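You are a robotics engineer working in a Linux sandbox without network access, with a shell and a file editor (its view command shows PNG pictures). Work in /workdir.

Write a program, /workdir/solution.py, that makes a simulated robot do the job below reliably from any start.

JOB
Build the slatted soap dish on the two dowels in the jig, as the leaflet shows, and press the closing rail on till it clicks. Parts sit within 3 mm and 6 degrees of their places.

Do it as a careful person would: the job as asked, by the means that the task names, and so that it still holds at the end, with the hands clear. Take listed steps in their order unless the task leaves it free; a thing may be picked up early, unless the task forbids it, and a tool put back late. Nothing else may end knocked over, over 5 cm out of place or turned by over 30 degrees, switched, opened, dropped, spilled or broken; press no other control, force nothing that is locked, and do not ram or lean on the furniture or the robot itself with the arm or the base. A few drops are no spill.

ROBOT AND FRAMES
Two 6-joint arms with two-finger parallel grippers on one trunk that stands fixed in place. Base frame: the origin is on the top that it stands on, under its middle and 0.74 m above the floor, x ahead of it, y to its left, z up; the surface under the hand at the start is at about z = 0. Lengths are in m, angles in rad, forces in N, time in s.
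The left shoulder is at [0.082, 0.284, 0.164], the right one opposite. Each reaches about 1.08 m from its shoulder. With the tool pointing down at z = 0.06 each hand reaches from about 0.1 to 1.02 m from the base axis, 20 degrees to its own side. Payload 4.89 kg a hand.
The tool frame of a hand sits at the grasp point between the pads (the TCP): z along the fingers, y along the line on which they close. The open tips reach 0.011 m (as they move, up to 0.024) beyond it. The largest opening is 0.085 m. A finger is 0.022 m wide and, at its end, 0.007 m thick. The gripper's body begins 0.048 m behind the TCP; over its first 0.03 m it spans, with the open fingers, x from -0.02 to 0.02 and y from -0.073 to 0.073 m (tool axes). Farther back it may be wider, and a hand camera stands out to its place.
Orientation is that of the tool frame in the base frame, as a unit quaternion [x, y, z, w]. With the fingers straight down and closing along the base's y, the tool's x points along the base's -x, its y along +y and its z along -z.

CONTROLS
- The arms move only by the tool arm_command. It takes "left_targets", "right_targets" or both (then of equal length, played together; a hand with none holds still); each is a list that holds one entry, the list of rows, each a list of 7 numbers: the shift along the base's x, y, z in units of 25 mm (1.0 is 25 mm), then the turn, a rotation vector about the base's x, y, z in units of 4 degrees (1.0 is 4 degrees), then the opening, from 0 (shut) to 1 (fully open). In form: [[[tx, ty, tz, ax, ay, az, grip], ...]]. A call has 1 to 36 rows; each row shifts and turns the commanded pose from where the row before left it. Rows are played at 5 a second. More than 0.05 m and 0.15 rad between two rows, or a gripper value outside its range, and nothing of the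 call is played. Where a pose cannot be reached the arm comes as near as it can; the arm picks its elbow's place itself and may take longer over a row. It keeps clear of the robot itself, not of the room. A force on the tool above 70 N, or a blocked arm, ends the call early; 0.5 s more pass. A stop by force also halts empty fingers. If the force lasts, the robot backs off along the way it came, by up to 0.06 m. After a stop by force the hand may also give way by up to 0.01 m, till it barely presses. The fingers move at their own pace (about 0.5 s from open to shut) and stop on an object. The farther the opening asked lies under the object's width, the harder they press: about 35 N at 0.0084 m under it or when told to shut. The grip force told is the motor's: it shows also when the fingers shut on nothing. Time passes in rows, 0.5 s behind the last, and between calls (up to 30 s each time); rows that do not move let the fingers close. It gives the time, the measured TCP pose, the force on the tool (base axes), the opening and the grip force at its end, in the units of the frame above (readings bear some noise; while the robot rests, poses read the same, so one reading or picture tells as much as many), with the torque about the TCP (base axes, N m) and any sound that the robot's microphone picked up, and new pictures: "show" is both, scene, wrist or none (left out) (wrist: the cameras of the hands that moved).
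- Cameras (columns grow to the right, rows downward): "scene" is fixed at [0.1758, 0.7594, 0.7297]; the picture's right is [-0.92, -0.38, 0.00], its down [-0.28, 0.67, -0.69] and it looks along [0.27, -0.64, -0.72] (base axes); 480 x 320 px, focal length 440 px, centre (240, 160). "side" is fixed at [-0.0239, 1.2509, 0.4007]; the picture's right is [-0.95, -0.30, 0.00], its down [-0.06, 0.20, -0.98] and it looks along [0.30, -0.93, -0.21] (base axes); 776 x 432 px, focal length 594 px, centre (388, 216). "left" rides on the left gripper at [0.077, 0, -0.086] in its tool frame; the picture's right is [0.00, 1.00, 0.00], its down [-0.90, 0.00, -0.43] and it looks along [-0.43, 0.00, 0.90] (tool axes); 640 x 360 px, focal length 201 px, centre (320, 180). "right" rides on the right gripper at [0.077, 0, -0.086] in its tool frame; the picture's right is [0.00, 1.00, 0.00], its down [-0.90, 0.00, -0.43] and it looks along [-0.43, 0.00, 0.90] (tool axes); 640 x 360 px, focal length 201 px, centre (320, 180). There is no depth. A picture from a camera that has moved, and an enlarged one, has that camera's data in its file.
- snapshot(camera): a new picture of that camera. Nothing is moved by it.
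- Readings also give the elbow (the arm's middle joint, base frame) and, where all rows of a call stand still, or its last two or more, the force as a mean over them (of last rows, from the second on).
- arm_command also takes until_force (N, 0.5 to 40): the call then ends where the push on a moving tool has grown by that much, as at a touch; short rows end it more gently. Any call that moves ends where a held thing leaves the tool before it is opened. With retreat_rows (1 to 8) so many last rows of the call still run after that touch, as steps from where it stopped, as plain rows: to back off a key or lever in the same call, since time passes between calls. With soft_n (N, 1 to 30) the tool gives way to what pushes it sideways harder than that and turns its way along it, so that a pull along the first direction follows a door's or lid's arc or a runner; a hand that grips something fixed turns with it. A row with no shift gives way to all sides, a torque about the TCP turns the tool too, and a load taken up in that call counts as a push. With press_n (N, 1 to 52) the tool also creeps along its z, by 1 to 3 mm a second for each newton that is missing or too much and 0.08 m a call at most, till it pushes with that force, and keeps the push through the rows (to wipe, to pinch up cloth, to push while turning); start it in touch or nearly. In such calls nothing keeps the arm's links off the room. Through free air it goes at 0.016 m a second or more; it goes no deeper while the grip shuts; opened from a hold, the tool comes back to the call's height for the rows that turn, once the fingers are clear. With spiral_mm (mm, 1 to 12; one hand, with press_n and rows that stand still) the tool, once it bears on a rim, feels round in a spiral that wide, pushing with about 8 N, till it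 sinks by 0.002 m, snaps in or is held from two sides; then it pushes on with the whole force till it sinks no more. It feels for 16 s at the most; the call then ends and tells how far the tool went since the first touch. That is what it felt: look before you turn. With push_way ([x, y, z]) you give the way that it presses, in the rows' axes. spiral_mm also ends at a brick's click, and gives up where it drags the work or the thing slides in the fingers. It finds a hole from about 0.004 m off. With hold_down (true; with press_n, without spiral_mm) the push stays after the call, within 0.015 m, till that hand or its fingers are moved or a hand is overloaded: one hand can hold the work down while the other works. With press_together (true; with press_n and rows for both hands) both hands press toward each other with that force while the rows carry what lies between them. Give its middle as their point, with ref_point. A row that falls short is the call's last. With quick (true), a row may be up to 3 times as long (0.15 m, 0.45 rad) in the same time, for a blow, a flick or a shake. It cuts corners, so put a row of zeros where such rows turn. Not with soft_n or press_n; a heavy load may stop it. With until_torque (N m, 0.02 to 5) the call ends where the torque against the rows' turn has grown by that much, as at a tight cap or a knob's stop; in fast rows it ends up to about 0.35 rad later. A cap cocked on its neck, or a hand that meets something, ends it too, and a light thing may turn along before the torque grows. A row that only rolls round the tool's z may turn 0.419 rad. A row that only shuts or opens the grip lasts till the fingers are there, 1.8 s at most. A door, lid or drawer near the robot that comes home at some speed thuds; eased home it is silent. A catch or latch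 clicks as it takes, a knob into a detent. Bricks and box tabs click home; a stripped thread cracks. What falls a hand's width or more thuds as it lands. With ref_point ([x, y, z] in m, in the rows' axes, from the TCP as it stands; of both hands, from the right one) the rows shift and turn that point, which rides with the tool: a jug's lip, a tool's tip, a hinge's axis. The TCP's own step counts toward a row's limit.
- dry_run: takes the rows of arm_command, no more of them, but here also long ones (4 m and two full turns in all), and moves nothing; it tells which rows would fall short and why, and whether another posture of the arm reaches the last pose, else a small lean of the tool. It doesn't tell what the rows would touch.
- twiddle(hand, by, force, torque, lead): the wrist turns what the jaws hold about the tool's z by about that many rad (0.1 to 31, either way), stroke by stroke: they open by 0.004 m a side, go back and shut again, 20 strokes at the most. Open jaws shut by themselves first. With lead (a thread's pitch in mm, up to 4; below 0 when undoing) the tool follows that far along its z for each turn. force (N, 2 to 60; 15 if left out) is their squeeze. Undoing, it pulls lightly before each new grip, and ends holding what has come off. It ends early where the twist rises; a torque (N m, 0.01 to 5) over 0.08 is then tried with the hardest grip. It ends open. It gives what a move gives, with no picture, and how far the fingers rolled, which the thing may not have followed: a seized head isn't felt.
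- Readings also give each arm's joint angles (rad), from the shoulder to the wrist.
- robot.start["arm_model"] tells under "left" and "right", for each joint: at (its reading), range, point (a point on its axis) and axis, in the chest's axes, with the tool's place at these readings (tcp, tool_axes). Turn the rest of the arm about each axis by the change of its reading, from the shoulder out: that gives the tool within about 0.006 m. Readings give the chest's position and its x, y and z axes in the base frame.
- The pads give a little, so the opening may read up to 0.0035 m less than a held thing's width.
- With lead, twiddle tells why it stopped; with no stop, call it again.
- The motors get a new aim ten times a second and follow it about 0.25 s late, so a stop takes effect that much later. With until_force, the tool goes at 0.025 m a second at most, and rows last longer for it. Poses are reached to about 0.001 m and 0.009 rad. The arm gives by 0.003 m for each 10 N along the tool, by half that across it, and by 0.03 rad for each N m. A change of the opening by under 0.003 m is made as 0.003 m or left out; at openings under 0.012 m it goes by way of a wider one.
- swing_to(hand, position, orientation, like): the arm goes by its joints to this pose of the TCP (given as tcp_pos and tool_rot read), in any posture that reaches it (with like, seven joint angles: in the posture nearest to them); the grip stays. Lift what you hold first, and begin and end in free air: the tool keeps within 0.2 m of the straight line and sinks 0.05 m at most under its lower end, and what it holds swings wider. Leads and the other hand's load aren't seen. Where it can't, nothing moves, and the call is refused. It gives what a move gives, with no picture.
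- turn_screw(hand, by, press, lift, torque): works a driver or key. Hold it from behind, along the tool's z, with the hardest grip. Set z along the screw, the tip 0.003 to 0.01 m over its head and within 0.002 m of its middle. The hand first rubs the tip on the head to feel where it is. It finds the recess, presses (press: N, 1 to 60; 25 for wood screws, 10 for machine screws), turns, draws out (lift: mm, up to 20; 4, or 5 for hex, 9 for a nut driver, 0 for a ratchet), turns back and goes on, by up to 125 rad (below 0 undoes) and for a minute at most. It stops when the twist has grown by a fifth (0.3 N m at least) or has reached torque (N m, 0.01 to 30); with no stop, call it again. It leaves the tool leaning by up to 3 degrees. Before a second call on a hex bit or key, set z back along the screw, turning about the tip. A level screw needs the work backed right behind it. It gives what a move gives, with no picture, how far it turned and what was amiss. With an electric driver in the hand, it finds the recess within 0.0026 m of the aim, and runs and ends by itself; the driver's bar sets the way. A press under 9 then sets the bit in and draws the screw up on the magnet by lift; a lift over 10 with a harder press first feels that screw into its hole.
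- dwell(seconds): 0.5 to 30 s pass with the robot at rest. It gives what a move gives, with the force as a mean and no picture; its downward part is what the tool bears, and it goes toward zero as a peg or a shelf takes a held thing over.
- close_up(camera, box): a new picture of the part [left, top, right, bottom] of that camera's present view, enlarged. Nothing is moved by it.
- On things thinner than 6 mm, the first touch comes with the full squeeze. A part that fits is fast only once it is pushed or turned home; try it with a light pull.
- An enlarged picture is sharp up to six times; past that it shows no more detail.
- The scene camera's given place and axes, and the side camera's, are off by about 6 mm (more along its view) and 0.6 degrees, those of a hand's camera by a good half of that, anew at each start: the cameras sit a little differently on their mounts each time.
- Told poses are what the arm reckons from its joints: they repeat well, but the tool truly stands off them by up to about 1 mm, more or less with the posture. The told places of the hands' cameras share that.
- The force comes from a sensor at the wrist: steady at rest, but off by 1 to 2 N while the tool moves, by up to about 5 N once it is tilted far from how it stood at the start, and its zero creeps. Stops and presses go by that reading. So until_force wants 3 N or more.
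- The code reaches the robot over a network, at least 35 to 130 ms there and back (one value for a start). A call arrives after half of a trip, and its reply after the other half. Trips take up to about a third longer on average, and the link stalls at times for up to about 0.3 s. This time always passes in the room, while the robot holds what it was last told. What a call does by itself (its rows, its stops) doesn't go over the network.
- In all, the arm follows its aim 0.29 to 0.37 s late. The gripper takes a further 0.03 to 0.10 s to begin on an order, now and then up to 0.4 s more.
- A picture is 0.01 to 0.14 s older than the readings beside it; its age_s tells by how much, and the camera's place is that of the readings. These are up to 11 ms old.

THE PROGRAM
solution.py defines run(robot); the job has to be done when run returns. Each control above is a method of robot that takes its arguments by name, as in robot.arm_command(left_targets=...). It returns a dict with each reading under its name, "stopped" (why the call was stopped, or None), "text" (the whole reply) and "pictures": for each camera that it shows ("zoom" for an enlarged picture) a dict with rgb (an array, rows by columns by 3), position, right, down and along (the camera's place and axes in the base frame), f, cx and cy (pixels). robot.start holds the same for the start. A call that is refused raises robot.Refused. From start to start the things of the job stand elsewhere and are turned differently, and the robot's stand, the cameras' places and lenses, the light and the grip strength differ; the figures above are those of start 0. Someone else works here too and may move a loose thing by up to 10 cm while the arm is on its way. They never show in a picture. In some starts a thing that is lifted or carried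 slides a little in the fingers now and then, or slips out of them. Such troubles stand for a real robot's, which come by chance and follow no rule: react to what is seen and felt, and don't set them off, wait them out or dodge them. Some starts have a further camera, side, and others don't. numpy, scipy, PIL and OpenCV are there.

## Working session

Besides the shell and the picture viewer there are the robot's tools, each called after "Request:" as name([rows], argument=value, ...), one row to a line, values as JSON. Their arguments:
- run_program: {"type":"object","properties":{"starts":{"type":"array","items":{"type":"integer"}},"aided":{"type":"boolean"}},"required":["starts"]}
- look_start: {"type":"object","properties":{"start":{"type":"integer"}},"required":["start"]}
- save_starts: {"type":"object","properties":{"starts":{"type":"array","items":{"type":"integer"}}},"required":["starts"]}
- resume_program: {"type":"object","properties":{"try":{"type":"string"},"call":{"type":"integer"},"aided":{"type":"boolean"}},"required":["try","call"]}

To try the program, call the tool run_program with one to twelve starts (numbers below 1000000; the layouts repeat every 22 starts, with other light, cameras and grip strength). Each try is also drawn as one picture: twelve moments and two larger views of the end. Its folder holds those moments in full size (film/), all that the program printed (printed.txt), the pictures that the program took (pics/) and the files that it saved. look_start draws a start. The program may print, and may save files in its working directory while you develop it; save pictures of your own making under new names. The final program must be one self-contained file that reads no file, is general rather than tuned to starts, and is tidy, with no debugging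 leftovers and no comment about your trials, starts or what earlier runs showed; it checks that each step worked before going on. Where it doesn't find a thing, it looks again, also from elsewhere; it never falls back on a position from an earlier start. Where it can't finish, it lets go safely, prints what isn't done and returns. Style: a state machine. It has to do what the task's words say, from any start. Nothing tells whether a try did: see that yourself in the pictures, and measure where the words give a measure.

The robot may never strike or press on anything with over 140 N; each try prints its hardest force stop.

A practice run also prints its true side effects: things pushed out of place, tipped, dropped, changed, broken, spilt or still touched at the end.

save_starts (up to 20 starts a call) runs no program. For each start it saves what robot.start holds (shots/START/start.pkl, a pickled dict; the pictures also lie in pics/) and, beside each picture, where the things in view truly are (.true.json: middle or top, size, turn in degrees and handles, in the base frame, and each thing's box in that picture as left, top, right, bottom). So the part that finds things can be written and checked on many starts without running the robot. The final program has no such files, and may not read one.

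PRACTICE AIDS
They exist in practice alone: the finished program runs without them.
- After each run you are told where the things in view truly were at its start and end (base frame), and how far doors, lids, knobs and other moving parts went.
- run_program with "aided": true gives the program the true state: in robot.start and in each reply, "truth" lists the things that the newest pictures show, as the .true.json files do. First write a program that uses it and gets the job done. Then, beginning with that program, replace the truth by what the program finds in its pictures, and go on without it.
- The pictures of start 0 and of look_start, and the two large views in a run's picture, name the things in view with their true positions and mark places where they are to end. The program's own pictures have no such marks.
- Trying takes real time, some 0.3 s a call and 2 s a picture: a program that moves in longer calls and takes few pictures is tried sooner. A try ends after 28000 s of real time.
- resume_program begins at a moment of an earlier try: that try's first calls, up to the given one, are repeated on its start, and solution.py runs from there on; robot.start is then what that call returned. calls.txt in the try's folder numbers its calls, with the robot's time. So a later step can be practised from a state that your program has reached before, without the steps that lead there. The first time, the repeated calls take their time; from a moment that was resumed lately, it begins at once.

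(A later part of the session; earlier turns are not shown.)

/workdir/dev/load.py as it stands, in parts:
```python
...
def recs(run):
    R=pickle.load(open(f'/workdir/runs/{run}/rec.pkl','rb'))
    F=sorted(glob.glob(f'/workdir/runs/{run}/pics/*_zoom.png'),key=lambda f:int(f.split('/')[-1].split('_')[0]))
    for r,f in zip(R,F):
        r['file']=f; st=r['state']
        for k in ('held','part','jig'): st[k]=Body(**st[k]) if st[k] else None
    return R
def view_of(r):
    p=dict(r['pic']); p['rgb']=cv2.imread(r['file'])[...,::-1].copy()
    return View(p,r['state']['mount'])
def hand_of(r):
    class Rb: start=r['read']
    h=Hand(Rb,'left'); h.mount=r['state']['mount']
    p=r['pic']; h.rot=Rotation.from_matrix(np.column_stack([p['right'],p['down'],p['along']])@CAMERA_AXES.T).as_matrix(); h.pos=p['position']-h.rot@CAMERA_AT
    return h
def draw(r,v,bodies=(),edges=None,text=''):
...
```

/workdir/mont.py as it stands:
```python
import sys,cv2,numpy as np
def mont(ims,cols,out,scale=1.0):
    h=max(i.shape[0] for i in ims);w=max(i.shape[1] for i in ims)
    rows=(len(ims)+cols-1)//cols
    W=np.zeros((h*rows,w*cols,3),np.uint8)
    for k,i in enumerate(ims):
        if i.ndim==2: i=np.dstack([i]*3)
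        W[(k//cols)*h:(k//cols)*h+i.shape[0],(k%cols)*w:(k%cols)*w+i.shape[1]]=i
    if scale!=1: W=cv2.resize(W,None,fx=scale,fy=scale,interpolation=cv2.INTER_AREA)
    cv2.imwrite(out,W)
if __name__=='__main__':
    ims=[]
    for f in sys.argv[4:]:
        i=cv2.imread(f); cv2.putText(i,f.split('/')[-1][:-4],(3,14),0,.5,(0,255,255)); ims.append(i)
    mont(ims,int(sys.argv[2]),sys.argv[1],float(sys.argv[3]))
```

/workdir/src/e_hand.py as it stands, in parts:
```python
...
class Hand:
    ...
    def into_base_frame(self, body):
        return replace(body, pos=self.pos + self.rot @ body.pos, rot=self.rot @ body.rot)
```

Request:
run_program(starts=[116,117,118,119,120,121,122,124])

```text
start 116: the program ran to its end; ended at 547 s after 357 calls; force stops 0; side effects: none; picture: runs/017_start116/film.png
truly, at the start (base frame, m): spacer ring middle [0.28, -0.099, 0.005], turned 143.0 degrees; spacer ring middle [0.298, 0.074, 0.005], turned 115.0 degrees; dish slat middle [0.091, 0.287, 0.004], turned -62.0 degrees; spacer ring middle [0.343, 0.053, 0.005], turned -104.0 degrees; spacer ring middle [0.37, -0.019, 0.005], turned -39.0 degrees; dish slat middle [0.392, 0.349, 0.004], turned 100.0 degrees; spacer ring middle [0.26, -0.152, 0.005], turned 126.0 degrees; spacer ring middle [0.209, 0.204, 0.005], turned 59.0 degrees; dish slat middle [0.242, 0.311, 0.004], turned -87.0 degrees; spacer ring middle [0.309, -0.154, 0.005], turned 25.0 degrees; spacer ring middle [0.379, 0.055, 0.005], turned 79.0 degrees; dish slat middle [0.326, 0.241, 0.004], turned -100.0 degrees; spacer ring middle [0.211, -0.103, 0.005], turned -96.0 degrees; closing rail middle [0.009, 0.156, 0.006], turned -155.0 degrees; leaflet middle [0.528, 0.069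, 0.133], turned -91.0 degrees; leaflet middle [0.522, -0.55, 0.133], turned -90.0 degrees
truly, at the end (base frame, m): spacer ring middle [0.228, 0.109, 0.061], turned -127.0 degrees; spacer ring middle [0.228, 0.11, 0.078], turned -66.0 degrees; dish slat middle [0.228, 0.069, 0.087], turned -90.0 degrees; spacer ring middle [0.228, 0.11, 0.096], turned 65.0 degrees; spacer ring middle [0.228, 0.03, 0.043], turned -38.0 degrees; dish slat middle [0.228, 0.069, 0.052], turned 90.0 degrees; spacer ring middle [0.228, 0.03, 0.061], turned 125.0 degrees; spacer ring middle [0.228, 0.11, 0.025], turned 141.0 degrees; dish slat middle [0.228, 0.07, 0.069], turned -90.0 degrees; spacer ring middle [0.228, 0.029, 0.078], turned 23.0 degrees; spacer ring middle [0.228, 0.03, 0.096], turned 78.0 degrees; dish slat middle [0.228, 0.07, 0.034], turned 90.0 degrees; spacer ring middle [0.228, 0.109, 0.043], turned -7.0 degrees; closing rail middle [0.228, 0.07, 0.109], turned 90.0 degrees; dowelled rail middle [0.228, 0.07, 0.059], turned -90.0 degrees; leaflet middle [0.528, 0.069, 0.133], turned -91.0 degrees
pick_up, part 9: the slat does not sit squarely in the fingers
the ring has slid in the fingers
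the soap dish is built

start 117: the program ran to its end; ended at 516 s after 345 calls; force stops 0; side effects: none; picture: runs/017_start117/film.png
truly, at the start (base frame, m): spacer ring middle [0.35, -0.065, 0.005], turned 98.0 degrees; spacer ring middle [0.217, 0.162, 0.005], turned -127.0 degrees; dish slat middle [0.223, 0.249, 0.004], turned 40.0 degrees; spacer ring middle [0.41, 0.166, 0.005], turned 58.0 degrees; spacer ring middle [0.387, -0.068, 0.005], turned -79.0 degrees; dish slat middle [0.449, 0.398, 0.004], turned 175.0 degrees; spacer ring middle [0.317, -0.028, 0.005], turned -127.0 degrees; spacer ring middle [0.435, 0.1, 0.005], turned -110.0 degrees; dish slat middle [0.34, 0.352, 0.004], turned -97.0 degrees; spacer ring middle [0.391, 0.081, 0.005], turned -137.0 degrees; spacer ring middle [0.29, 0.01, 0.005], turned -161.0 degrees; dish slat middle [0.087, 0.271, 0.004], turned 169.0 degrees; spacer ring middle [0.369, -0.137, 0.005], turned -34.0 degrees; spacer ring middle [0.444, 0.011, 0.005], turned 76.0 degrees; closing rail middle [0.254, -0.107, 0.006], turned -76.0 degrees; leaflet middle [0.6, 0.144, 0.133], turned -93.0 degrees
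truly, at the end (base frame, m): spacer ring middle [0.329, 0.079, 0.061], turned 100.0 degrees; dish slat middle [0.329, 0.12, 0.069], turned -90.0 degrees; spacer ring middle [0.328, 0.16, 0.043], turned -160.0 degrees; spacer ring middle [0.328, 0.16, 0.078], turned 11.0 degrees; dish slat middle [0.328, 0.12, 0.052], turned 90.0 degrees; spacer ring middle [0.328, 0.159, 0.061], turned -67.0 degrees; spacer ring middle [0.328, 0.08, 0.043], turned -157.0 degrees; dish slat middle [0.328, 0.12, 0.034], turned 90.0 degrees; spacer ring middle [0.328, 0.159, 0.096], turned 2.0 degrees; spacer ring middle [0.328, 0.079, 0.096], turned 167.0 degrees; dish slat middle [0.328, 0.119, 0.087], turned 90.0 degrees; spacer ring middle [0.328, 0.08, 0.078], turned 12.0 degrees; spacer ring middle [0.329, 0.08, 0.025], turned 50.0 degrees; closing rail middle [0.328, 0.12, 0.109], turned -90.0 degrees; dowelled rail middle [0.328, 0.12, 0.059], turned -90.0 degrees; leaflet middle [0.6, 0.144, 0.133], turned -93.0 degrees
the ring has slid in the fingers
the soap dish is built

start 118: the program ran to its end; ended at 515 s after 350 calls; force stops 0; side effects: none; picture: runs/017_start118/film.png
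truly, at the start (base frame, m): spacer ring middle [0.367, -0.049, 0.005], turned 164.0 degrees; spacer ring middle [0.531, -0.084, 0.005], turned 160.0 degrees; dish slat middle [0.459, 0.272, 0.004], turned 63.0 degrees; spacer ring middle [0.075, 0.097, 0.005], turned 84.0 degrees; spacer ring middle [0.237, 0.156, 0.005], turned -6.0 degrees; dish slat middle [0.17, 0.428, 0.004], turned -67.0 degrees; spacer ring middle [0.268, 0.099, 0.005], turned -81.0 degrees; spacer ring middle [0.222, 0.229, 0.005], turned 157.0 degrees; dish slat middle [0.299, 0.39, 0.004], turned -77.0 degrees; spacer ring middle [0.378, 0.405, 0.005], turned 97.0 degrees; spacer ring middle [0.139, 0.186, 0.005], turned 155.0 degrees; dish slat middle [0.449, 0.504, 0.004], turned -54.0 degrees; spacer ring middle [0.395, 0.163, 0.005], turned -120.0 degrees; spacer ring middle [0.457, -0.034, 0.005], turned 179.0 degrees; closing rail middle [0.39, 0.052, 0.006], turned -147.0 degrees; letter a block middle [0.366, -0.126, 0.02], turned -90.0 degrees
truly, at the end (base frame, m): spacer ring middle [0.329, 0.259, 0.061], turned -130.0 degrees; spacer ring middle [0.329, 0.26, 0.096], turned -111.0 degrees; dish slat middle [0.329, 0.22, 0.052], turned -90.0 degrees; spacer ring middle [0.329, 0.179, 0.078], turned 84.0 degrees; spacer ring middle [0.328, 0.18, 0.025], turned -13.0 degrees; dish slat middle [0.329, 0.22, 0.087], turned -90.0 degrees; spacer ring middle [0.329, 0.26, 0.043], turned 11.0 degrees; spacer ring middle [0.329, 0.26, 0.025], turned -114.0 degrees; dish slat middle [0.329, 0.22, 0.069], turned -90.0 degrees; spacer ring middle [0.329, 0.18, 0.043], turned 98.0 degrees; spacer ring middle [0.329, 0.179, 0.061], turned 157.0 degrees; dish slat middle [0.329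, 0.22, 0.034], turned -90.0 degrees; spacer ring middle [0.328, 0.18, 0.096], turned 96.0 degrees; spacer ring middle [0.329, 0.259, 0.078], turned -92.0 degrees; closing rail middle [0.328, 0.22, 0.109], turned 90.0 degrees; dowelled rail middle [0.328, 0.22, 0.059], turned -90.0 degrees
the soap dish is built

start 119: the program ran to its end; ended at 517 s after 339 calls; force stops 0; side effects: none; picture: runs/017_start119/film.png
truly, at the start (base frame, m): spacer ring middle [0.302, -0.105, 0.005], turned 120.0 degrees; spacer ring middle [0.315, -0.147, 0.005], turned 86.0 degrees; dish slat middle [0.203, 0.393, 0.004], turned 133.0 degrees; spacer ring middle [0.153, -0.104, 0.005], turned -25.0 degrees; spacer ring middle [0.245, -0.062, 0.005], turned 95.0 degrees; dish slat middle [0.119, 0.093, 0.004], turned -63.0 degrees; spacer ring middle [0.412, 0.12, 0.005], turned -14.0 degrees; spacer ring middle [0.401, -0.115, 0.005], turned -63.0 degrees; dish slat middle [0.23, 0.258, 0.004], turned 143.0 degrees; spacer ring middle [0.106, -0.201, 0.005], turned -89.0 degrees; spacer ring middle [0.262, -0.121, 0.005], turned 95.0 degrees; dish slat middle [0.406, 0.239, 0.004], turned 102.0 degrees; spacer ring middle [0.347, 0.16, 0.005], turned -119.0 degrees; spacer ring middle [0.183, 0.068, 0.005], turned 90.0 degrees; closing rail middle [0.359, 0.016, 0.006], turned 57.0 degrees; leaflet middle [0.582, 0.057, 0.133], turned -89.0 degrees
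truly, at the end (base frame, m): spacer ring middle [0.278, 0.11, 0.061], turned -174.0 degrees; spacer ring middle [0.278, 0.03, 0.078], turned 86.0 degrees; dish slat middle [0.278, 0.07, 0.087], turned 90.0 degrees; spacer ring middle [0.278, 0.03, 0.061], turned -24.0 degrees; spacer ring middle [0.278, 0.11, 0.025], turned 161.0 degrees; dish slat middle [0.278, 0.07, 0.052], turned -90.0 degrees; spacer ring middle [0.278, 0.11, 0.043], turned 112.0 degrees; spacer ring middle [0.278, 0.11, 0.096], turned 25.0 degrees; dish slat middle [0.278, 0.07, 0.069], turned 90.0 degrees; spacer ring middle [0.279, 0.03, 0.096], turned -89.0 degrees; spacer ring middle [0.278, 0.03, 0.043], turned 96.0 degrees; dish slat middle [0.278, 0.07, 0.034], turned 90.0 degrees; spacer ring middle [0.278, 0.11, 0.078], turned 39.0 degrees; spacer ring middle [0.278, 0.03, 0.025], turned 53.0 degrees; closing rail middle [0.278, 0.07, 0.109], turned -90.0 degrees; dowelled rail middle [0.278, 0.07, 0.059], turned -90.0 degrees
approach, part 5: the ring is not where it was seen
the soap dish is built

start 120: the program ran to its end; ended at 479 s after 325 calls; force stops 0; side effects: none; picture: runs/017_start120/film.png
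truly, at the start (base frame, m): spacer ring middle [0.13, 0.063, 0.005], turned -7.0 degrees; spacer ring middle [0.209, -0.06, 0.005], turned -64.0 degrees; dish slat middle [0.262, 0.238, 0.004], turned 80.0 degrees; spacer ring middle [0.219, 0.147, 0.005], turned 97.0 degrees; spacer ring middle [0.242, -0.217, 0.005], turned 115.0 degrees; dish slat middle [0.154, 0.282, 0.004], turned 57.0 degrees; spacer ring middle [0.141, -0.078, 0.005], turned -116.0 degrees; spacer ring middle [0.268, -0.177, 0.005], turned 61.0 degrees; dish slat middle [0.303, 0.42, 0.004], turned -27.0 degrees; spacer ring middle [0.388, -0.109, 0.005], turned 10.0 degrees; spacer ring middle [0.297, -0.077, 0.005], turned 107.0 degrees; dish slat middle [0.384, 0.199, 0.004], turned 131.0 degrees; spacer ring middle [0.225, -0.165, 0.005], turned 73.0 degrees; spacer ring middle [0.169, 0.063, 0.005], turned -71.0 degrees; closing rail middle [0.378, 0.015, 0.006], turned 69.0 degrees; leaflet middle [0.572, 0.07, 0.133], turned -90.0 degrees
truly, at the end (base frame, m): spacer ring middle [0.279, 0.11, 0.043], turned 82.0 degrees; spacer ring middle [0.279, 0.029, 0.025], turned -67.0 degrees; dish slat middle [0.279, 0.07, 0.052], turned 90.0 degrees; spacer ring middle [0.278, 0.029, 0.078], turned 98.0 degrees; spacer ring middle [0.278, 0.029, 0.096], turned 174.0 degrees; dish slat middle [0.279, 0.069, 0.087], turned 90.0 degrees; spacer ring middle [0.279, 0.11, 0.061], turned -25.0 degrees; spacer ring middle [0.279, 0.109, 0.096], turned 156.0 degrees; dish slat middle [0.279, 0.069, 0.069], turned -90.0 degrees; spacer ring middle [0.279, 0.03, 0.061], turned 11.0 degrees; spacer ring middle [0.279, 0.029, 0.043], turned 112.0 degrees; dish slat middle [0.279, 0.069,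 0.034], turned 90.0 degrees; spacer ring middle [0.279, 0.11, 0.078], turned 127.0 degrees; spacer ring middle [0.278, 0.109, 0.025], turned -56.0 degrees; closing rail middle [0.278, 0.07, 0.109], turned -90.0 degrees; dowelled rail middle [0.278, 0.07, 0.059], turned -90.0 degrees
approach, part 1: the ring is not where it was seen
the soap dish is built

start 121: the program ran to its end; ended at 477 s after 308 calls; force stops 0; side effects: none; picture: runs/017_start121/film.png
truly, at the start (base frame, m): spacer ring middle [0.244, 0.123, 0.005], turned -170.0 degrees; spacer ring middle [0.392, 0.001, 0.005], turned -143.0 degrees; dish slat middle [0.239, 0.382, 0.004], turned -123.0 degrees; spacer ring middle [0.291, 0.198, 0.005], turned -162.0 degrees; spacer ring middle [0.496, -0.207, 0.005], turned -29.0 degrees; dish slat middle [0.371, 0.258, 0.004], turned -83.0 degrees; spacer ring middle [0.396, 0.154, 0.005], turned 64.0 degrees; spacer ring middle [0.42, 0.102, 0.005], turned -130.0 degrees; dish slat middle [0.464, 0.129, 0.004], turned 83.0 degrees; spacer ring middle [0.319, -0.097, 0.005], turned -148.0 degrees; spacer ring middle [0.262, -0.079, 0.005], turned -172.0 degrees; dish slat middle [0.447, 0.282, 0.004], turned 72.0 degrees; spacer ring middle [0.249, -0.017, 0.005], turned 92.0 degrees; spacer ring middle [0.437, -0.105, 0.005], turned -55.0 degrees; closing rail middle [0.17, 0.172, 0.006], turned 173.0 degrees; display soap middle [0.638, 0.395, 0.037], turned -81.0 degrees
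truly, at the end (base frame, m): spacer ring middle [0.328, 0.11, 0.043], turned -122.0 degrees; spacer ring middle [0.329, 0.03, 0.096], turned 22.0 degrees; dish slat middle [0.328, 0.07, 0.087], turned 90.0 degrees; spacer ring middle [0.329, 0.11, 0.061], turned -103.0 degrees; spacer ring middle [0.328, 0.11, 0.096], turned 66.0 degrees; dish slat middle [0.328, 0.069, 0.034], turned -90.0 degrees; spacer ring middle [0.328, 0.029, 0.078], turned 78.0 degrees; spacer ring middle [0.329, 0.109, 0.078], turned 21.0 degrees; dish slat middle [0.329, 0.07, 0.069], turned -90.0 degrees; spacer ring middle [0.328, 0.03, 0.043], turned -162.0 degrees; spacer ring middle [0.329, 0.109, 0.025], turned -79.0 degrees; dish slat middle [0.329, 0.07, 0.052], turned -90.0 degrees; spacer ring middle [0.328, 0.029, 0.025], turned 94.0 degrees; spacer ring middle [0.329, 0.03, 0.061], turned -56.0 degrees; closing rail middle [0.328, 0.07, 0.109], turned 90.0 degrees; dowelled rail middle [0.328, 0.07, 0.059], turned -90.0 degrees
the soap dish is built

start 122: the program ran to its end; ended at 490 s after 322 calls; force stops 0; side effects: none; picture: runs/017_start122/film.png
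truly, at the start (base frame, m): spacer ring middle [0.198, 0.17, 0.005], turned 19.0 degrees; spacer ring middle [0.397, -0.026, 0.005], turned -129.0 degrees; dish slat middle [0.117, 0.311, 0.004], turned -173.0 degrees; spacer ring middle [0.289, -0.165, 0.005], turned 130.0 degrees; spacer ring middle [0.148, 0.134, 0.005], turned 135.0 degrees; dish slat middle [0.306, 0.343, 0.004], turned -87.0 degrees; spacer ring middle [0.256, -0.063, 0.005], turned -97.0 degrees; spacer ring middle [0.296, -0.024, 0.005], turned -57.0 degrees; dish slat middle [0.398, 0.217, 0.004], turned -50.0 degrees; spacer ring middle [0.339, -0.139, 0.005], turned -151.0 degrees; spacer ring middle [0.211, -0.041, 0.005], turned -35.0 degrees; dish slat middle [0.138, 0.058, 0.004], turned -170.0 degrees; spacer ring middle [0.201, -0.119, 0.005], turned -100.0 degrees; spacer ring middle [0.286, 0.234, 0.005], turned -149.0 degrees; closing rail middle [0.389, 0.099, 0.006], turned 39.0 degrees; leaflet middle [0.568, 0.05, 0.133], turned -93.0 degrees
truly, at the end (base frame, m): spacer ring middle [0.278, 0.159, 0.043], turned 39.0 degrees; spacer ring middle [0.278, 0.08, 0.061], turned -128.0 degrees; dish slat middle [0.278, 0.119, 0.087], turned 90.0 degrees; spacer ring middle [0.279, 0.16, 0.096], turned -140.0 degrees; spacer ring middle [0.278, 0.16, 0.025], turned -135.0 degrees; dish slat middle [0.278, 0.119, 0.069], turned -90.0 degrees; spacer ring middle [0.278, 0.16, 0.061], turned -8.0 degrees; spacer ring middle [0.278, 0.08, 0.025], turned -61.0 degrees; dish slat middle [0.278, 0.12, 0.052], turned -90.0 degrees; spacer ring middle [0.278, 0.08, 0.078], turned -176.0 degrees; spacer ring middle [0.278, 0.079, 0.043], turned -31.0 degrees; dish slat middle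 [0.278, 0.12, 0.034], turned 90.0 degrees; spacer ring middle [0.278, 0.079, 0.096], turned -44.0 degrees; closing rail middle [0.278, 0.12, 0.109], turned 90.0 degrees; dowelled rail middle [0.278, 0.12, 0.059], turned -90.0 degrees; leaflet middle [0.568, 0.05, 0.133], turned -93.0 degrees
approach, part 4: the ring is not where it was seen
the soap dish is built

start 124: the program ran to its end; ended at 470 s after 332 calls; force stops 0; side effects: none; picture: runs/017_start124/film.png
truly, at the start (base frame, m): spacer ring middle [0.266, 0.095, 0.005], turned 176.0 degrees; spacer ring middle [0.428, 0.079, 0.005], turned 103.0 degrees; dish slat middle [0.212, 0.124, 0.004], turned 89.0 degrees; spacer ring middle [0.406, -0.019, 0.005], turned -120.0 degrees; spacer ring middle [0.474, -0.068, 0.005], turned 146.0 degrees; dish slat middle [0.13, 0.294, 0.004], turned 82.0 degrees; spacer ring middle [0.471, 0.032, 0.005], turned 60.0 degrees; spacer ring middle [0.302, -0.025, 0.005], turned 94.0 degrees; dish slat middle [0.241, 0.262, 0.004], turned -132.0 degrees; spacer ring middle [0.484, 0.094, 0.005], turned 173.0 degrees; spacer ring middle [0.255, -0.05, 0.005], turned -171.0 degrees; dish slat middle [0.406, 0.366, 0.004], turned -82.0 degrees; spacer ring middle [0.376, -0.061, 0.005], turned -57.0 degrees; spacer ring middle [0.42, -0.08, 0.005], turned -51.0 degrees; closing rail middle [0.449, 0.158, 0.006], turned -7.0 degrees; leaflet middle [0.631, 0.126, 0.133], turned -89.0 degrees
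truly, at the end (base frame, m): spacer ring middle [0.328, 0.079, 0.096], turned 175.0 degrees; spacer ring middle [0.329, 0.16, 0.043], turned -116.0 degrees; dish slat middle [0.329, 0.12, 0.034], turned -90.0 degrees; spacer ring middle [0.328, 0.16, 0.025], turned -6.0 degrees; spacer ring middle [0.328, 0.16, 0.096], turned 176.0 degrees; dish slat middle [0.329, 0.119, 0.087], turned 90.0 degrees; spacer ring middle [0.328, 0.079, 0.061], turned 91.0 degrees; spacer ring middle [0.329, 0.08, 0.025], turned 95.0 degrees; dish slat middle [0.328, 0.12, 0.069], turned 90.0 degrees; spacer ring middle [0.328, 0.08, 0.043], turned 172.0 degrees; spacer ring middle [0.329, 0.159, 0.061], turned -80.0 degrees; dish slat middle [0.328, 0.12, 0.052], turned -90.0 degrees; spacer ring middle [0.329, 0.16, 0.078], turned -13.0 degrees; spacer ring middle [0.329, 0.08, 0.078], turned -51.0 degrees; closing rail middle [0.328, 0.12, 0.109], turned -90.0 degrees; dowelled rail middle [0.328, 0.12, 0.059], turned -90.0 degrees
the soap dish is built
```

View /workdir/runs/017_start116/film.png

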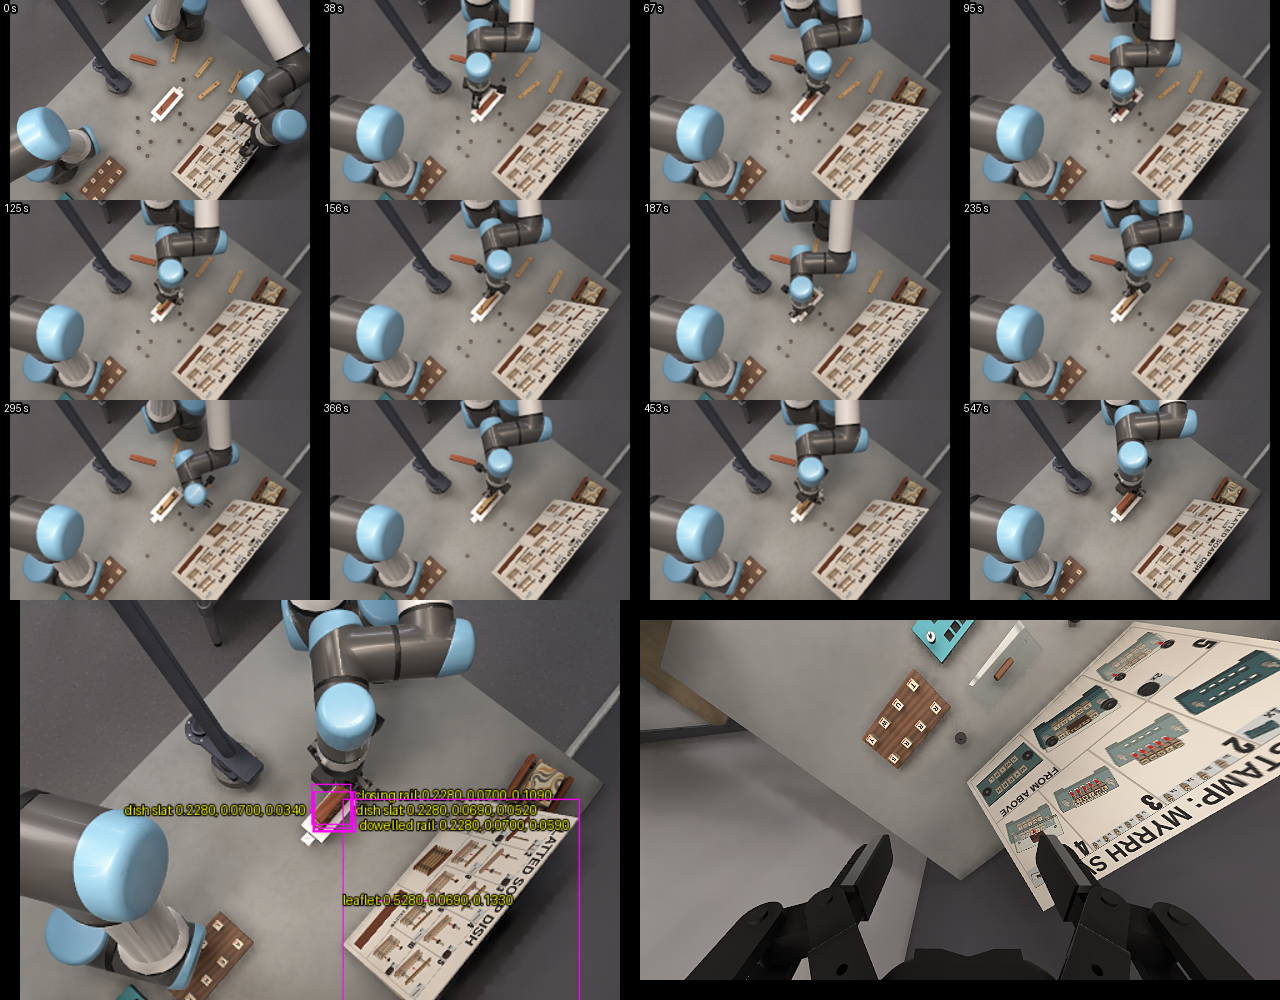

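```bash
cd /workdir; ls runs/017_start116; for s in 116 117 119 120 122; do echo "=== $s"; grep -B7 -E "PRINT (pick|appr|the ring|aim)" runs/017_start$s/log.txt | cut -c1-170; done; grep -h TINT runs/017_*/log.txt | awk '{print $2}' | sort -n | tr '\n' ' '
```

```text
calls.txt
film
film.png
log.txt
pics
printed.txt
rec.pkl
solution.py
=== 116
== pick_up step 8 att 2
  #186 t299.3 l n=3  [310.8 230.2  43.8] F [-0.4, -0.4, 0.6] w 0.0319  
  #187 t300.8 l n=4 {'until_force': 6} [310.6 230.5  26.2] F [-0.9, -0.7, 0.8] w 0.0319  
  #188 t302.2 l n=2  [310.7 230.5  26.3] F [-1.0, -0.6, 1.5] w 0.0192  
  #189 pic 48
    held slat [-0.1   0.   22.18] yaw 0.3 tilt 0.1 sup 0.91 -> seen slat [17.43  0.61 19.54] yaw 0.3 tilt 0.1 sup 0.38
  #190 t303.7 l n=2  [310.6 230.5  26.3] F [-1.0, -0.3, 0.8] w 0.0319  
PRINT pick_up, part 9: the slat does not sit squarely in the fingers
--
  #243 pic 64
    held ring [-0.55  0.   20.73] yaw 167.0 tilt 0.1 sup 1.00 -> seen ring [-0.7  -0.04 20.73] yaw 167.0 tilt 0.1 sup 1.00
  #244 t386.1 l n=4  [ 309.7 -153.3  150.1] F [-1.1, -0.3, 0.2] w 0.0149  
== aim step 10 att 1
  #245 t388.5 l n=8  [240.   29.1 149.9] F [-0.8, -0.4, 0.4] w 0.0149  
  #246 pic 65
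    held ring [-0.7  -0.04 20.73] yaw 167.0 tilt 0.1 sup 1.00 -> seen ring [-2.29 -0.06 20.73] yaw 167.0 tilt 0.1 sup 1.00
PRINT the ring has slid in the fingers
=== 117
  #279 pic 65
    held ring [-0.11  0.   21.32] yaw 13.0 tilt 0.3 sup 1.00 -> seen ring [ 0.02 -0.02 21.32] yaw 13.0 tilt 0.3 sup 1.00
  #280 t423.1 l n=4  [392.   81.4 150.1] F [0.4, -0.5, -0.4] w 0.0159  
== aim step 12 att 1
  #281 t428.8 l n=25  [339.7 158.2 149.8] F [0.4, 0.0, -0.2] w 0.0159  
  #282 pic 66
    held ring [ 0.02 -0.02 21.32] yaw 13.0 tilt 0.3 sup 1.00 -> seen ring [-0.79  0.02 21.32] yaw 13.0 tilt 0.3 sup 1.00
PRINT the ring has slid in the fingers
=== 119
    TINT 0.142
== choose step 4 att 0
    ring [ 151.37 -112.44    5.  ] yaw 2.0 tilt 0.0 sup 1.00 yaw -0 pitch 0.00 off 0.000
== approach step 4 att 1
  #99 t165.8 l n=10  [ 151.6 -112.1  149.8] F [-0.2, 0.1, 0.2] w 0.029  
  #100 pic 30
    ring [ 151.37 -112.44    5.  ] yaw 2.0 tilt 0.0 sup 1.00 yaw -0 pitch 0.00 off 0.000
PRINT approach, part 5: the ring is not where it was seen
=== 120
   jig jig [277.34  69.08  20.  ] yaw -90.3 tilt 0.1 sup 0.97 mount [-2.72 -2.57 -5.45] [ 0.08 -0.16  0.85]
== choose step 0 att 0
    ring [303.5  -71.91   5.  ] yaw 18.4 tilt 0.0 sup 1.00 yaw -120 pitch 0.00 off 0.000
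== approach step 0 att 1
  #28 t50.6 l n=6  [303.9 -71.1 150.2] F [-0.1, -0.3, 0.6] w 0.0293  
  #29 pic 14
    ring [303.5  -71.91   5.  ] yaw 18.4 tilt 0.0 sup 1.00 yaw -120 pitch 0.00 off 0.000
PRINT approach, part 1: the ring is not where it was seen
=== 122
    TINT 0.513
== choose step 3 att 0
    ring [217.5  -47.13   5.  ] yaw -1.1 tilt 0.0 sup 1.00 yaw -60 pitch 0.00 off 0.000
== approach step 3 att 1
  #79 t134.8 l n=8  [215.6 -47.9 149.9] F [0.0, -0.4, 0.2] w 0.0293  
  #80 pic 26
    ring [217.5  -47.13   5.  ] yaw -1.1 tilt 0.0 sup 1.00 yaw -60 pitch 0.00 off 0.000
PRINT approach, part 4: the ring is not where it was seen
0.088 0.090 0.095 0.099 0.102 0.103 0.104 0.104 0.109 0.112 0.114 0.114 0.114 0.116 0.117 0.117 0.117 0.117 0.118 0.118 0.119 0.119 0.120 0.121 0.122 0.122 0.123 0.123 0.123 0.123 0.124 0.125 0.126 0.126 0.126 0.126 0.128 0.128 0.129 0.129 0.129 0.130 0.130 0.132 0.132 0.132 0.133 0.133 0.134 0.135 0.136 0.136 0.137 0.137 0.137 0.139 0.139 0.140 0.142 0.142 0.142 0.142 0.143 0.143 0.144 0.144 0.144 0.146 0.148 0.150 0.152 0.153 0.153 0.153 0.156 0.158 0.158 0.161 0.162 0.165 0.328 0.343 0.353 0.363 0.379 0.387 0.389 0.391 0.393 0.394 0.394 0.397 0.401 0.401 0.404 0.412 0.412 0.419 0.420 0.424 0.424 0.425 0.427 0.428 0.430 0.432 0.434 0.435 0.436 0.440 0.450 0.450 0.451 0.452 0.452 0.453 0.461 0.462 0.465 0.467 0.472 0.473 0.473 0.474 0.478 0.478 0.478 0.483 0.484 0.484 0.486 0.489 0.490 0.491 0.491 0.492 0.499 0.500 0.502 0.505 0.506 0.509 0.510 0.513 0.513 0.514 0.515 0.518 0.520 0.523 0.534 0.536 0.538 0.538 0.539 0.540 0.546 0.549 0.553 0.585 
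```

```bash
cd /workdir; cat > dev/t_m.py <<'E'
exec(open('dev/load.py').read())
# usage: t_m.py run:idx run:idx ...
ims=[]
for a in sys.argv[1:]:
    run,i=a.split(':'); R=recs(run); r=R[int(i)]; v=view_of(r); st=r['state']
    b=st['part'] if st['name']=='approach' else hand_of(r).into_base_frame(st['held']) if st['held'] else None
    ims.append(draw(r,v,[b],text=a+' '+st['name']))
mont(ims,2 if len(ims)<7 else 3,'/tmp/m.png',1.0 if len(ims)<7 else .7)
E
python3 dev/t_m.py 017_start116:47 017_start116:48 017_start119:30 017_start120:14 017_start122:26; grep -n "ring \[" runs/017_start120/log.txt | head -24; cat runs/017_start120/printed.txt | head
```

```text
14:    ring [135.64  65.21   5.  ] yaw -2.5 tilt 0.0 sup 1.00
15:    ring [174.11  65.55   5.  ] yaw -1.4 tilt 0.0 sup 1.00
16:    ring [222.96 148.96   5.  ] yaw 0.9 tilt 0.0 sup 1.00
17:    ring [303.5  -71.91   5.  ] yaw 18.4 tilt 0.0 sup 1.00
18:    ring [ 395.75 -106.85    5.  ] yaw 6.8 tilt 0.0 sup 1.00
24:    ring [148.68 -72.18   8.  ] yaw 42.9 tilt 90.0 sup 0.92
25:    ring [ 233.68 -158.62    5.  ] yaw 7.1 tilt 0.0 sup 0.88
26:    ring [ 248.62 -206.37    8.  ] yaw -88.1 tilt 90.0 sup 0.88
27:    ring [215.2  -54.96   5.  ] yaw -4.5 tilt 0.0 sup 0.88
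28:    ring [ 274.01 -169.09    5.  ] yaw 6.0 tilt 0.0 sup 0.71
48:    ring [303.5  -71.91   5.  ] yaw 18.4 tilt 0.0 sup 1.00 yaw -120 pitch 0.00 off 0.000
52:    ring [303.5  -71.91   5.  ] yaw 18.4 tilt 0.0 sup 1.00 yaw -120 pitch 0.00 off 0.000
68:    ring [ 240.24 -217.88    5.  ] yaw -4.0 tilt 0.0 sup 1.00
69:    ring [ 266.82 -178.44    5.  ] yaw -2.1 tilt 0.0 sup 1.00
70:    ring [ 223.93 -165.75    5.  ] yaw -6.9 tilt 0.0 sup 1.00
71:    ring [139.93 -78.7    5.  ] yaw -1.9 tilt 0.0 sup 1.00
72:    ring [208.86 -61.14   5.  ] yaw 1.2 tilt 0.0 sup 1.00
73:    ring [130.22  62.21   5.  ] yaw 11.5 tilt 0.0 sup 1.00
74:    ring [169.19  62.22   5.  ] yaw 3.0 tilt 0.0 sup 1.00
75:    ring [220.03 145.78   5.  ] yaw 8.4 tilt 0.0 sup 1.00
76:    ring [ 388.2  -110.53    5.  ] yaw -0.8 tilt 0.0 sup 1.00
77:    ring [296.96 -77.09   5.  ] yaw 0.6 tilt 0.0 sup 1.00
84:    ring [169.19  62.22   5.  ] yaw 3.0 tilt 0.0 sup 1.00 yaw 0 pitch 0.00 off 0.000
88:    ring [168.71  61.74   5.  ] yaw 2.4 tilt 0.0 sup 1.00 yaw 0 pitch 0.00 off 0.000
approach, part 1: the ring is not where it was seen
the soap dish is built
```

View /tmp/m.png

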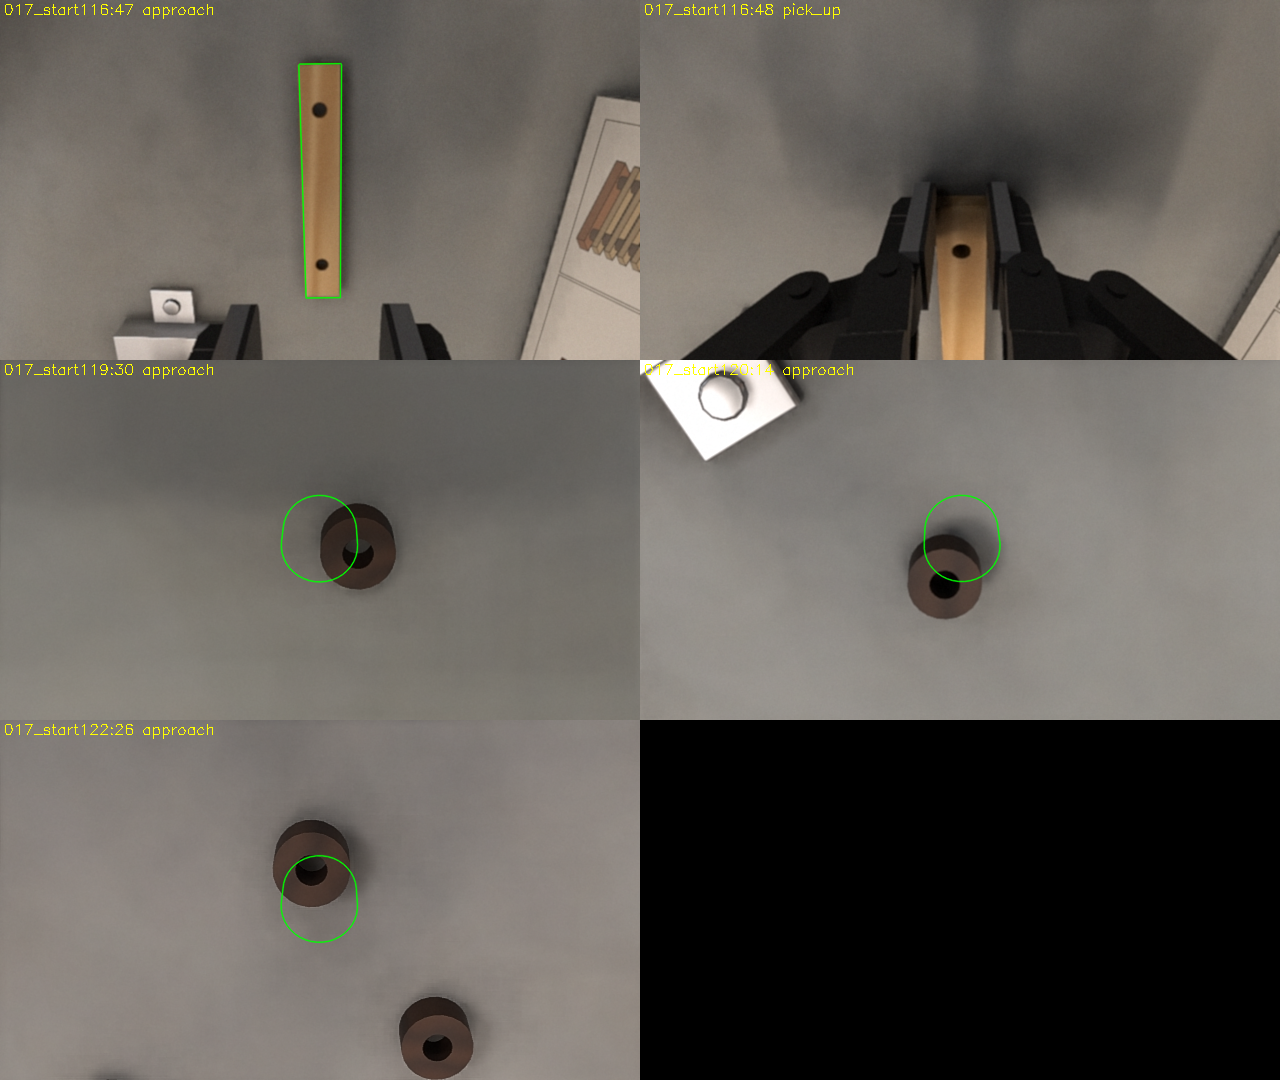

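```bash
cd /workdir; awk '/part 3: staged drop/{c++} c>=2' runs/016_start7/log.txt | head -110 | grep -v "^    ring" | cut -c1-150
```

```text
PRINT aim, part 3: staged drop
== recover step 2 att 6
  #142 t239.2 l n=2  [331.8 119.  150.6] F [-0.2, 0.1, 0.0] w 0.0292  
  #143 t240.4 l n=2  [331.8 119.  150.6] F [-0.4, 0.3, -0.2] w 0.0292  
== inspect step 2 att 6
  #144 pic 47
    TINT 0.076
PRINT the slat is not on the dowels
== survey step 2 att 6
  #145 t244.3 l n=15  [335.2 119.  309.1] F [-0.3, 0.3, 0.9] w 0.0292  
  #146 pic 48
  #147 pic 49
  #148 t246.0 l n=3  [380.4 119.5 320.3] F [-0.5, 0.4, 0.0] w 0.0292  
  #149 pic 50
  #150 pic 51
  #151 t247.6 l n=3  [430.1 119.1 330.4] F [-0.7, -0.1, -1.0] w 0.0292  
  #152 pic 52
  #153 pic 53
   jig jig [328.03 120.73  20.  ] yaw -89.8 tilt 0.1 sup 0.96
    slat [ 86.22 273.06   4.  ] yaw 169.5 tilt 0.0 sup 1.00
    rail [ 254.63 -106.35    6.  ] yaw 104.2 tilt 0.0 sup 0.99
    slat [221.91 251.3    4.  ] yaw 40.4 tilt 0.0 sup 0.97
    slat [414.3  133.54   4.  ] yaw 82.0 tilt 0.0 sup 0.96
    slat [269.52 138.89   4.  ] yaw 126.7 tilt 0.0 sup 0.92
== choose step 2 att 6
  #154 dry left hand would fall short: row 7 (row 7: the arm would meet the robot's body; short by 0.018 m and 0.0 rad; n
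  #155 dry left hand would fall short: row 7 (row 7: the arm would meet the robot's body; short by 0.018 m and 0.0 rad; n
  #156 dry left hand would fall short: row 7 (row 7: the arm would meet the robot's body; short by 0.018 m and 0.0 rad; n
  #157 dry left hand would fall short: row 9 (row 9: the arm would meet the robot's body; short by 0.018 m and 0.0 rad; n
  #158 dry left hand would fall short: row 9 (row 9: the arm would meet the robot's body; short by 0.019 m and 0.0 rad; n
  #159 dry left hand would fall short: row 9 (row 9: the arm would meet the robot's body; short by 0.018 m and 0.0 rad; n
    slat [414.3  133.54   4.  ] yaw 82.0 tilt 0.0 sup 0.96 yaw 82 pitch 0.00 off 0.000
== approach step 2 att 7
  #161 t265.4 l n=15  [414.4 132.4 149.9] F [-0.2, 0.3, -0.4] w 0.0324  
  #162 pic 54
    slat [412.97 134.47   4.  ] yaw 81.3 tilt 0.0 sup 0.88 yaw 81 pitch 0.00 off 0.000
== pick_up step 2 att 7
  #163 t266.9 l n=3  [412.1 134.3  43.6] F [-0.4, -0.1, 0.0] w 0.0324  
  #164 t268.5 l n=4 {'until_force': 6} [413.1 133.8  26.6] F [-0.3, -0.5, -0.1] w 0.0324  
  #165 t269.8 l n=2  [413.1 133.8  26.7] F [-0.1, -0.7, 0.7] w 0.0192  
  #166 pic 55
    held slat [-0.11  0.   22.68] yaw 179.8 tilt 0.3 sup 0.88 -> seen slat [-0.31 -0.4  23.36] yaw 179.3 tilt 0.3 sup 0.77
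  #167 t271.6 l n=4  [412.9 133.9 149.6] F [-0.5, 0.1, -0.9] w 0.0192  
== aim step 2 att 7
  #168 t277.1 l n=24  [379.3 119.2 149.2] F [-0.2, 0.0, -0.3] w 0.0192  
  #169 pic 56
    held slat [-0.31 -0.4  23.36] yaw 179.3 tilt 0.3 sup 0.77 -> seen slat [-0.66 -0.07 23.64] yaw 179.5 tilt 0.3 sup 0.65
== thread step 2 att 7
  #170 t278.6 l n=2  [328.9 121.4 149.9] F [0.1, -0.2, -0.4] w 0.0192  
  #171 t279.8 l n=2  [327.8 120.1 144.6] F [0.0, -0.4, -0.4] w 0.0192  
  #172 t280.9 l n=2  [327.7 121.3 144.6] F [-0.6, -0.4, -0.4] w 0.0192  
    settle err [ 0.61 -0.58 -0.89] [ 0.24 -0.08  0.07]
  #173 t286.2 l n=22 {'until_force': 3.5} [327.9 121.1 135.1] F [-0.6, 0.1, 1.2] w 0.0192 stopped in row 22 (left hand): the force on the tool changed
  #174 t287.6 l n=16 {'until_force': 8} [328.2 121.  131.2] F [-0.3, 0.0, 1.2] w 0.0188 stopped in row 4 (left hand): the force on the tool changed by
  #175 t288.9 l n=2  [328.1 120.9 131.2] F [-0.2, 0.0, -0.6] w 0.032  
  #176 t289.9 l n=1  [328.  121.2 149.7] F [-0.6, -0.1, -0.5] w 0.032  
== inspect step 2 att 7
  #177 pic 57
    TINT 0.366
    TINT 0.214
PRINT the slat is not on the dowels
== survey step 2 att 7
  #178 t293.8 l n=15  [335.8 119.3 310.8] F [-0.1, 0.1, 0.6] w 0.032  
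  #179 pic 58
  #180 pic 59
  #181 t295.5 l n=3  [379.7 119.5 320.3] F [-0.3, 0.3, 0.2] w 0.032  
  #182 pic 60
  #183 pic 61
  #184 t297.1 l n=3  [429.9 119.3 330.6] F [-0.2, -0.4, -0.8] w 0.032  
  #185 pic 62
  #186 pic 63
   jig jig [328.03 120.73  20.  ] yaw -89.8 tilt 0.1 sup 0.96
    slat [222.25 251.71   4.  ] yaw 40.4 tilt 0.0 sup 1.00
    slat [ 86.32 273.22   4.  ] yaw 169.4 tilt 0.0 sup 1.00
    rail [ 254.67 -106.39    6.  ] yaw 104.2 tilt 0.0 sup 0.99
    slat [269.54 138.92   4.  ] yaw 126.8 tilt 0.0 sup 0.93
== search_jig step 2 att 7
  #187 t312.5 l n=8  [360.7 169.8 157.7] F [0.0, 0.2, 1.0] w 0.032  
  #188 pic 64
  #189 t314.6 l n=4  [361.1  70.3 159. ] F [0.2, 0.6, 0.9] w 0.032  
  #190 pic 65
    slat [269.54 138.92   4.  ] yaw 126.8 tilt 0.0 sup 0.93 bottom 0.0
== choose step 2 att 7
  #191 dry left hand would fall short: row 6 (row 6: the arm would meet the robot's body; short by 0.018 m and 0.0 rad; n
  #192 dry left hand would fall short: row 6 (row 6: the arm would meet the robot's body; short by 0.018 m and 0.0 rad; n
  #193 dry left hand would fall short: row 6 (row 6: the arm would meet the robot's body; short by 0.019 m and 0.0 rad; n
  #194 dry left hand would fall short: row 8 (row 8: the arm would meet the robot's body; short by 0.019 m and 0.0 rad; n
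  #195 dry left hand would fall short: row 8 (row 8: the arm would meet the robot's body; short by 0.019 m and 0.0 rad; n
  #196 dry left hand would fall short: row 8 (row 8: the arm would meet the robot's body; short by 0.018 m and 0.0 rad; n
  #197 dry left hand would fall short: row 6 (row 6: the arm would meet the robot's body; short by 0.013 m and 0.0 rad; n
  #198 dry left hand would fall short: row 6 (row 6: the arm would meet the robot's body; short by 0.018 m and 0.0 rad; n
```

```bash
cd /workdir; python3 dev/t_m.py 016_start7:54 016_start7:55 016_start7:56 016_start7:57 016_start7:64 016_start7:65; grep -A12 "== thread" runs/017_start11[6-9]/log.txt | grep "until_force': 8" | cut -c1-190 | grep stopped
```

```text
(no output)
```

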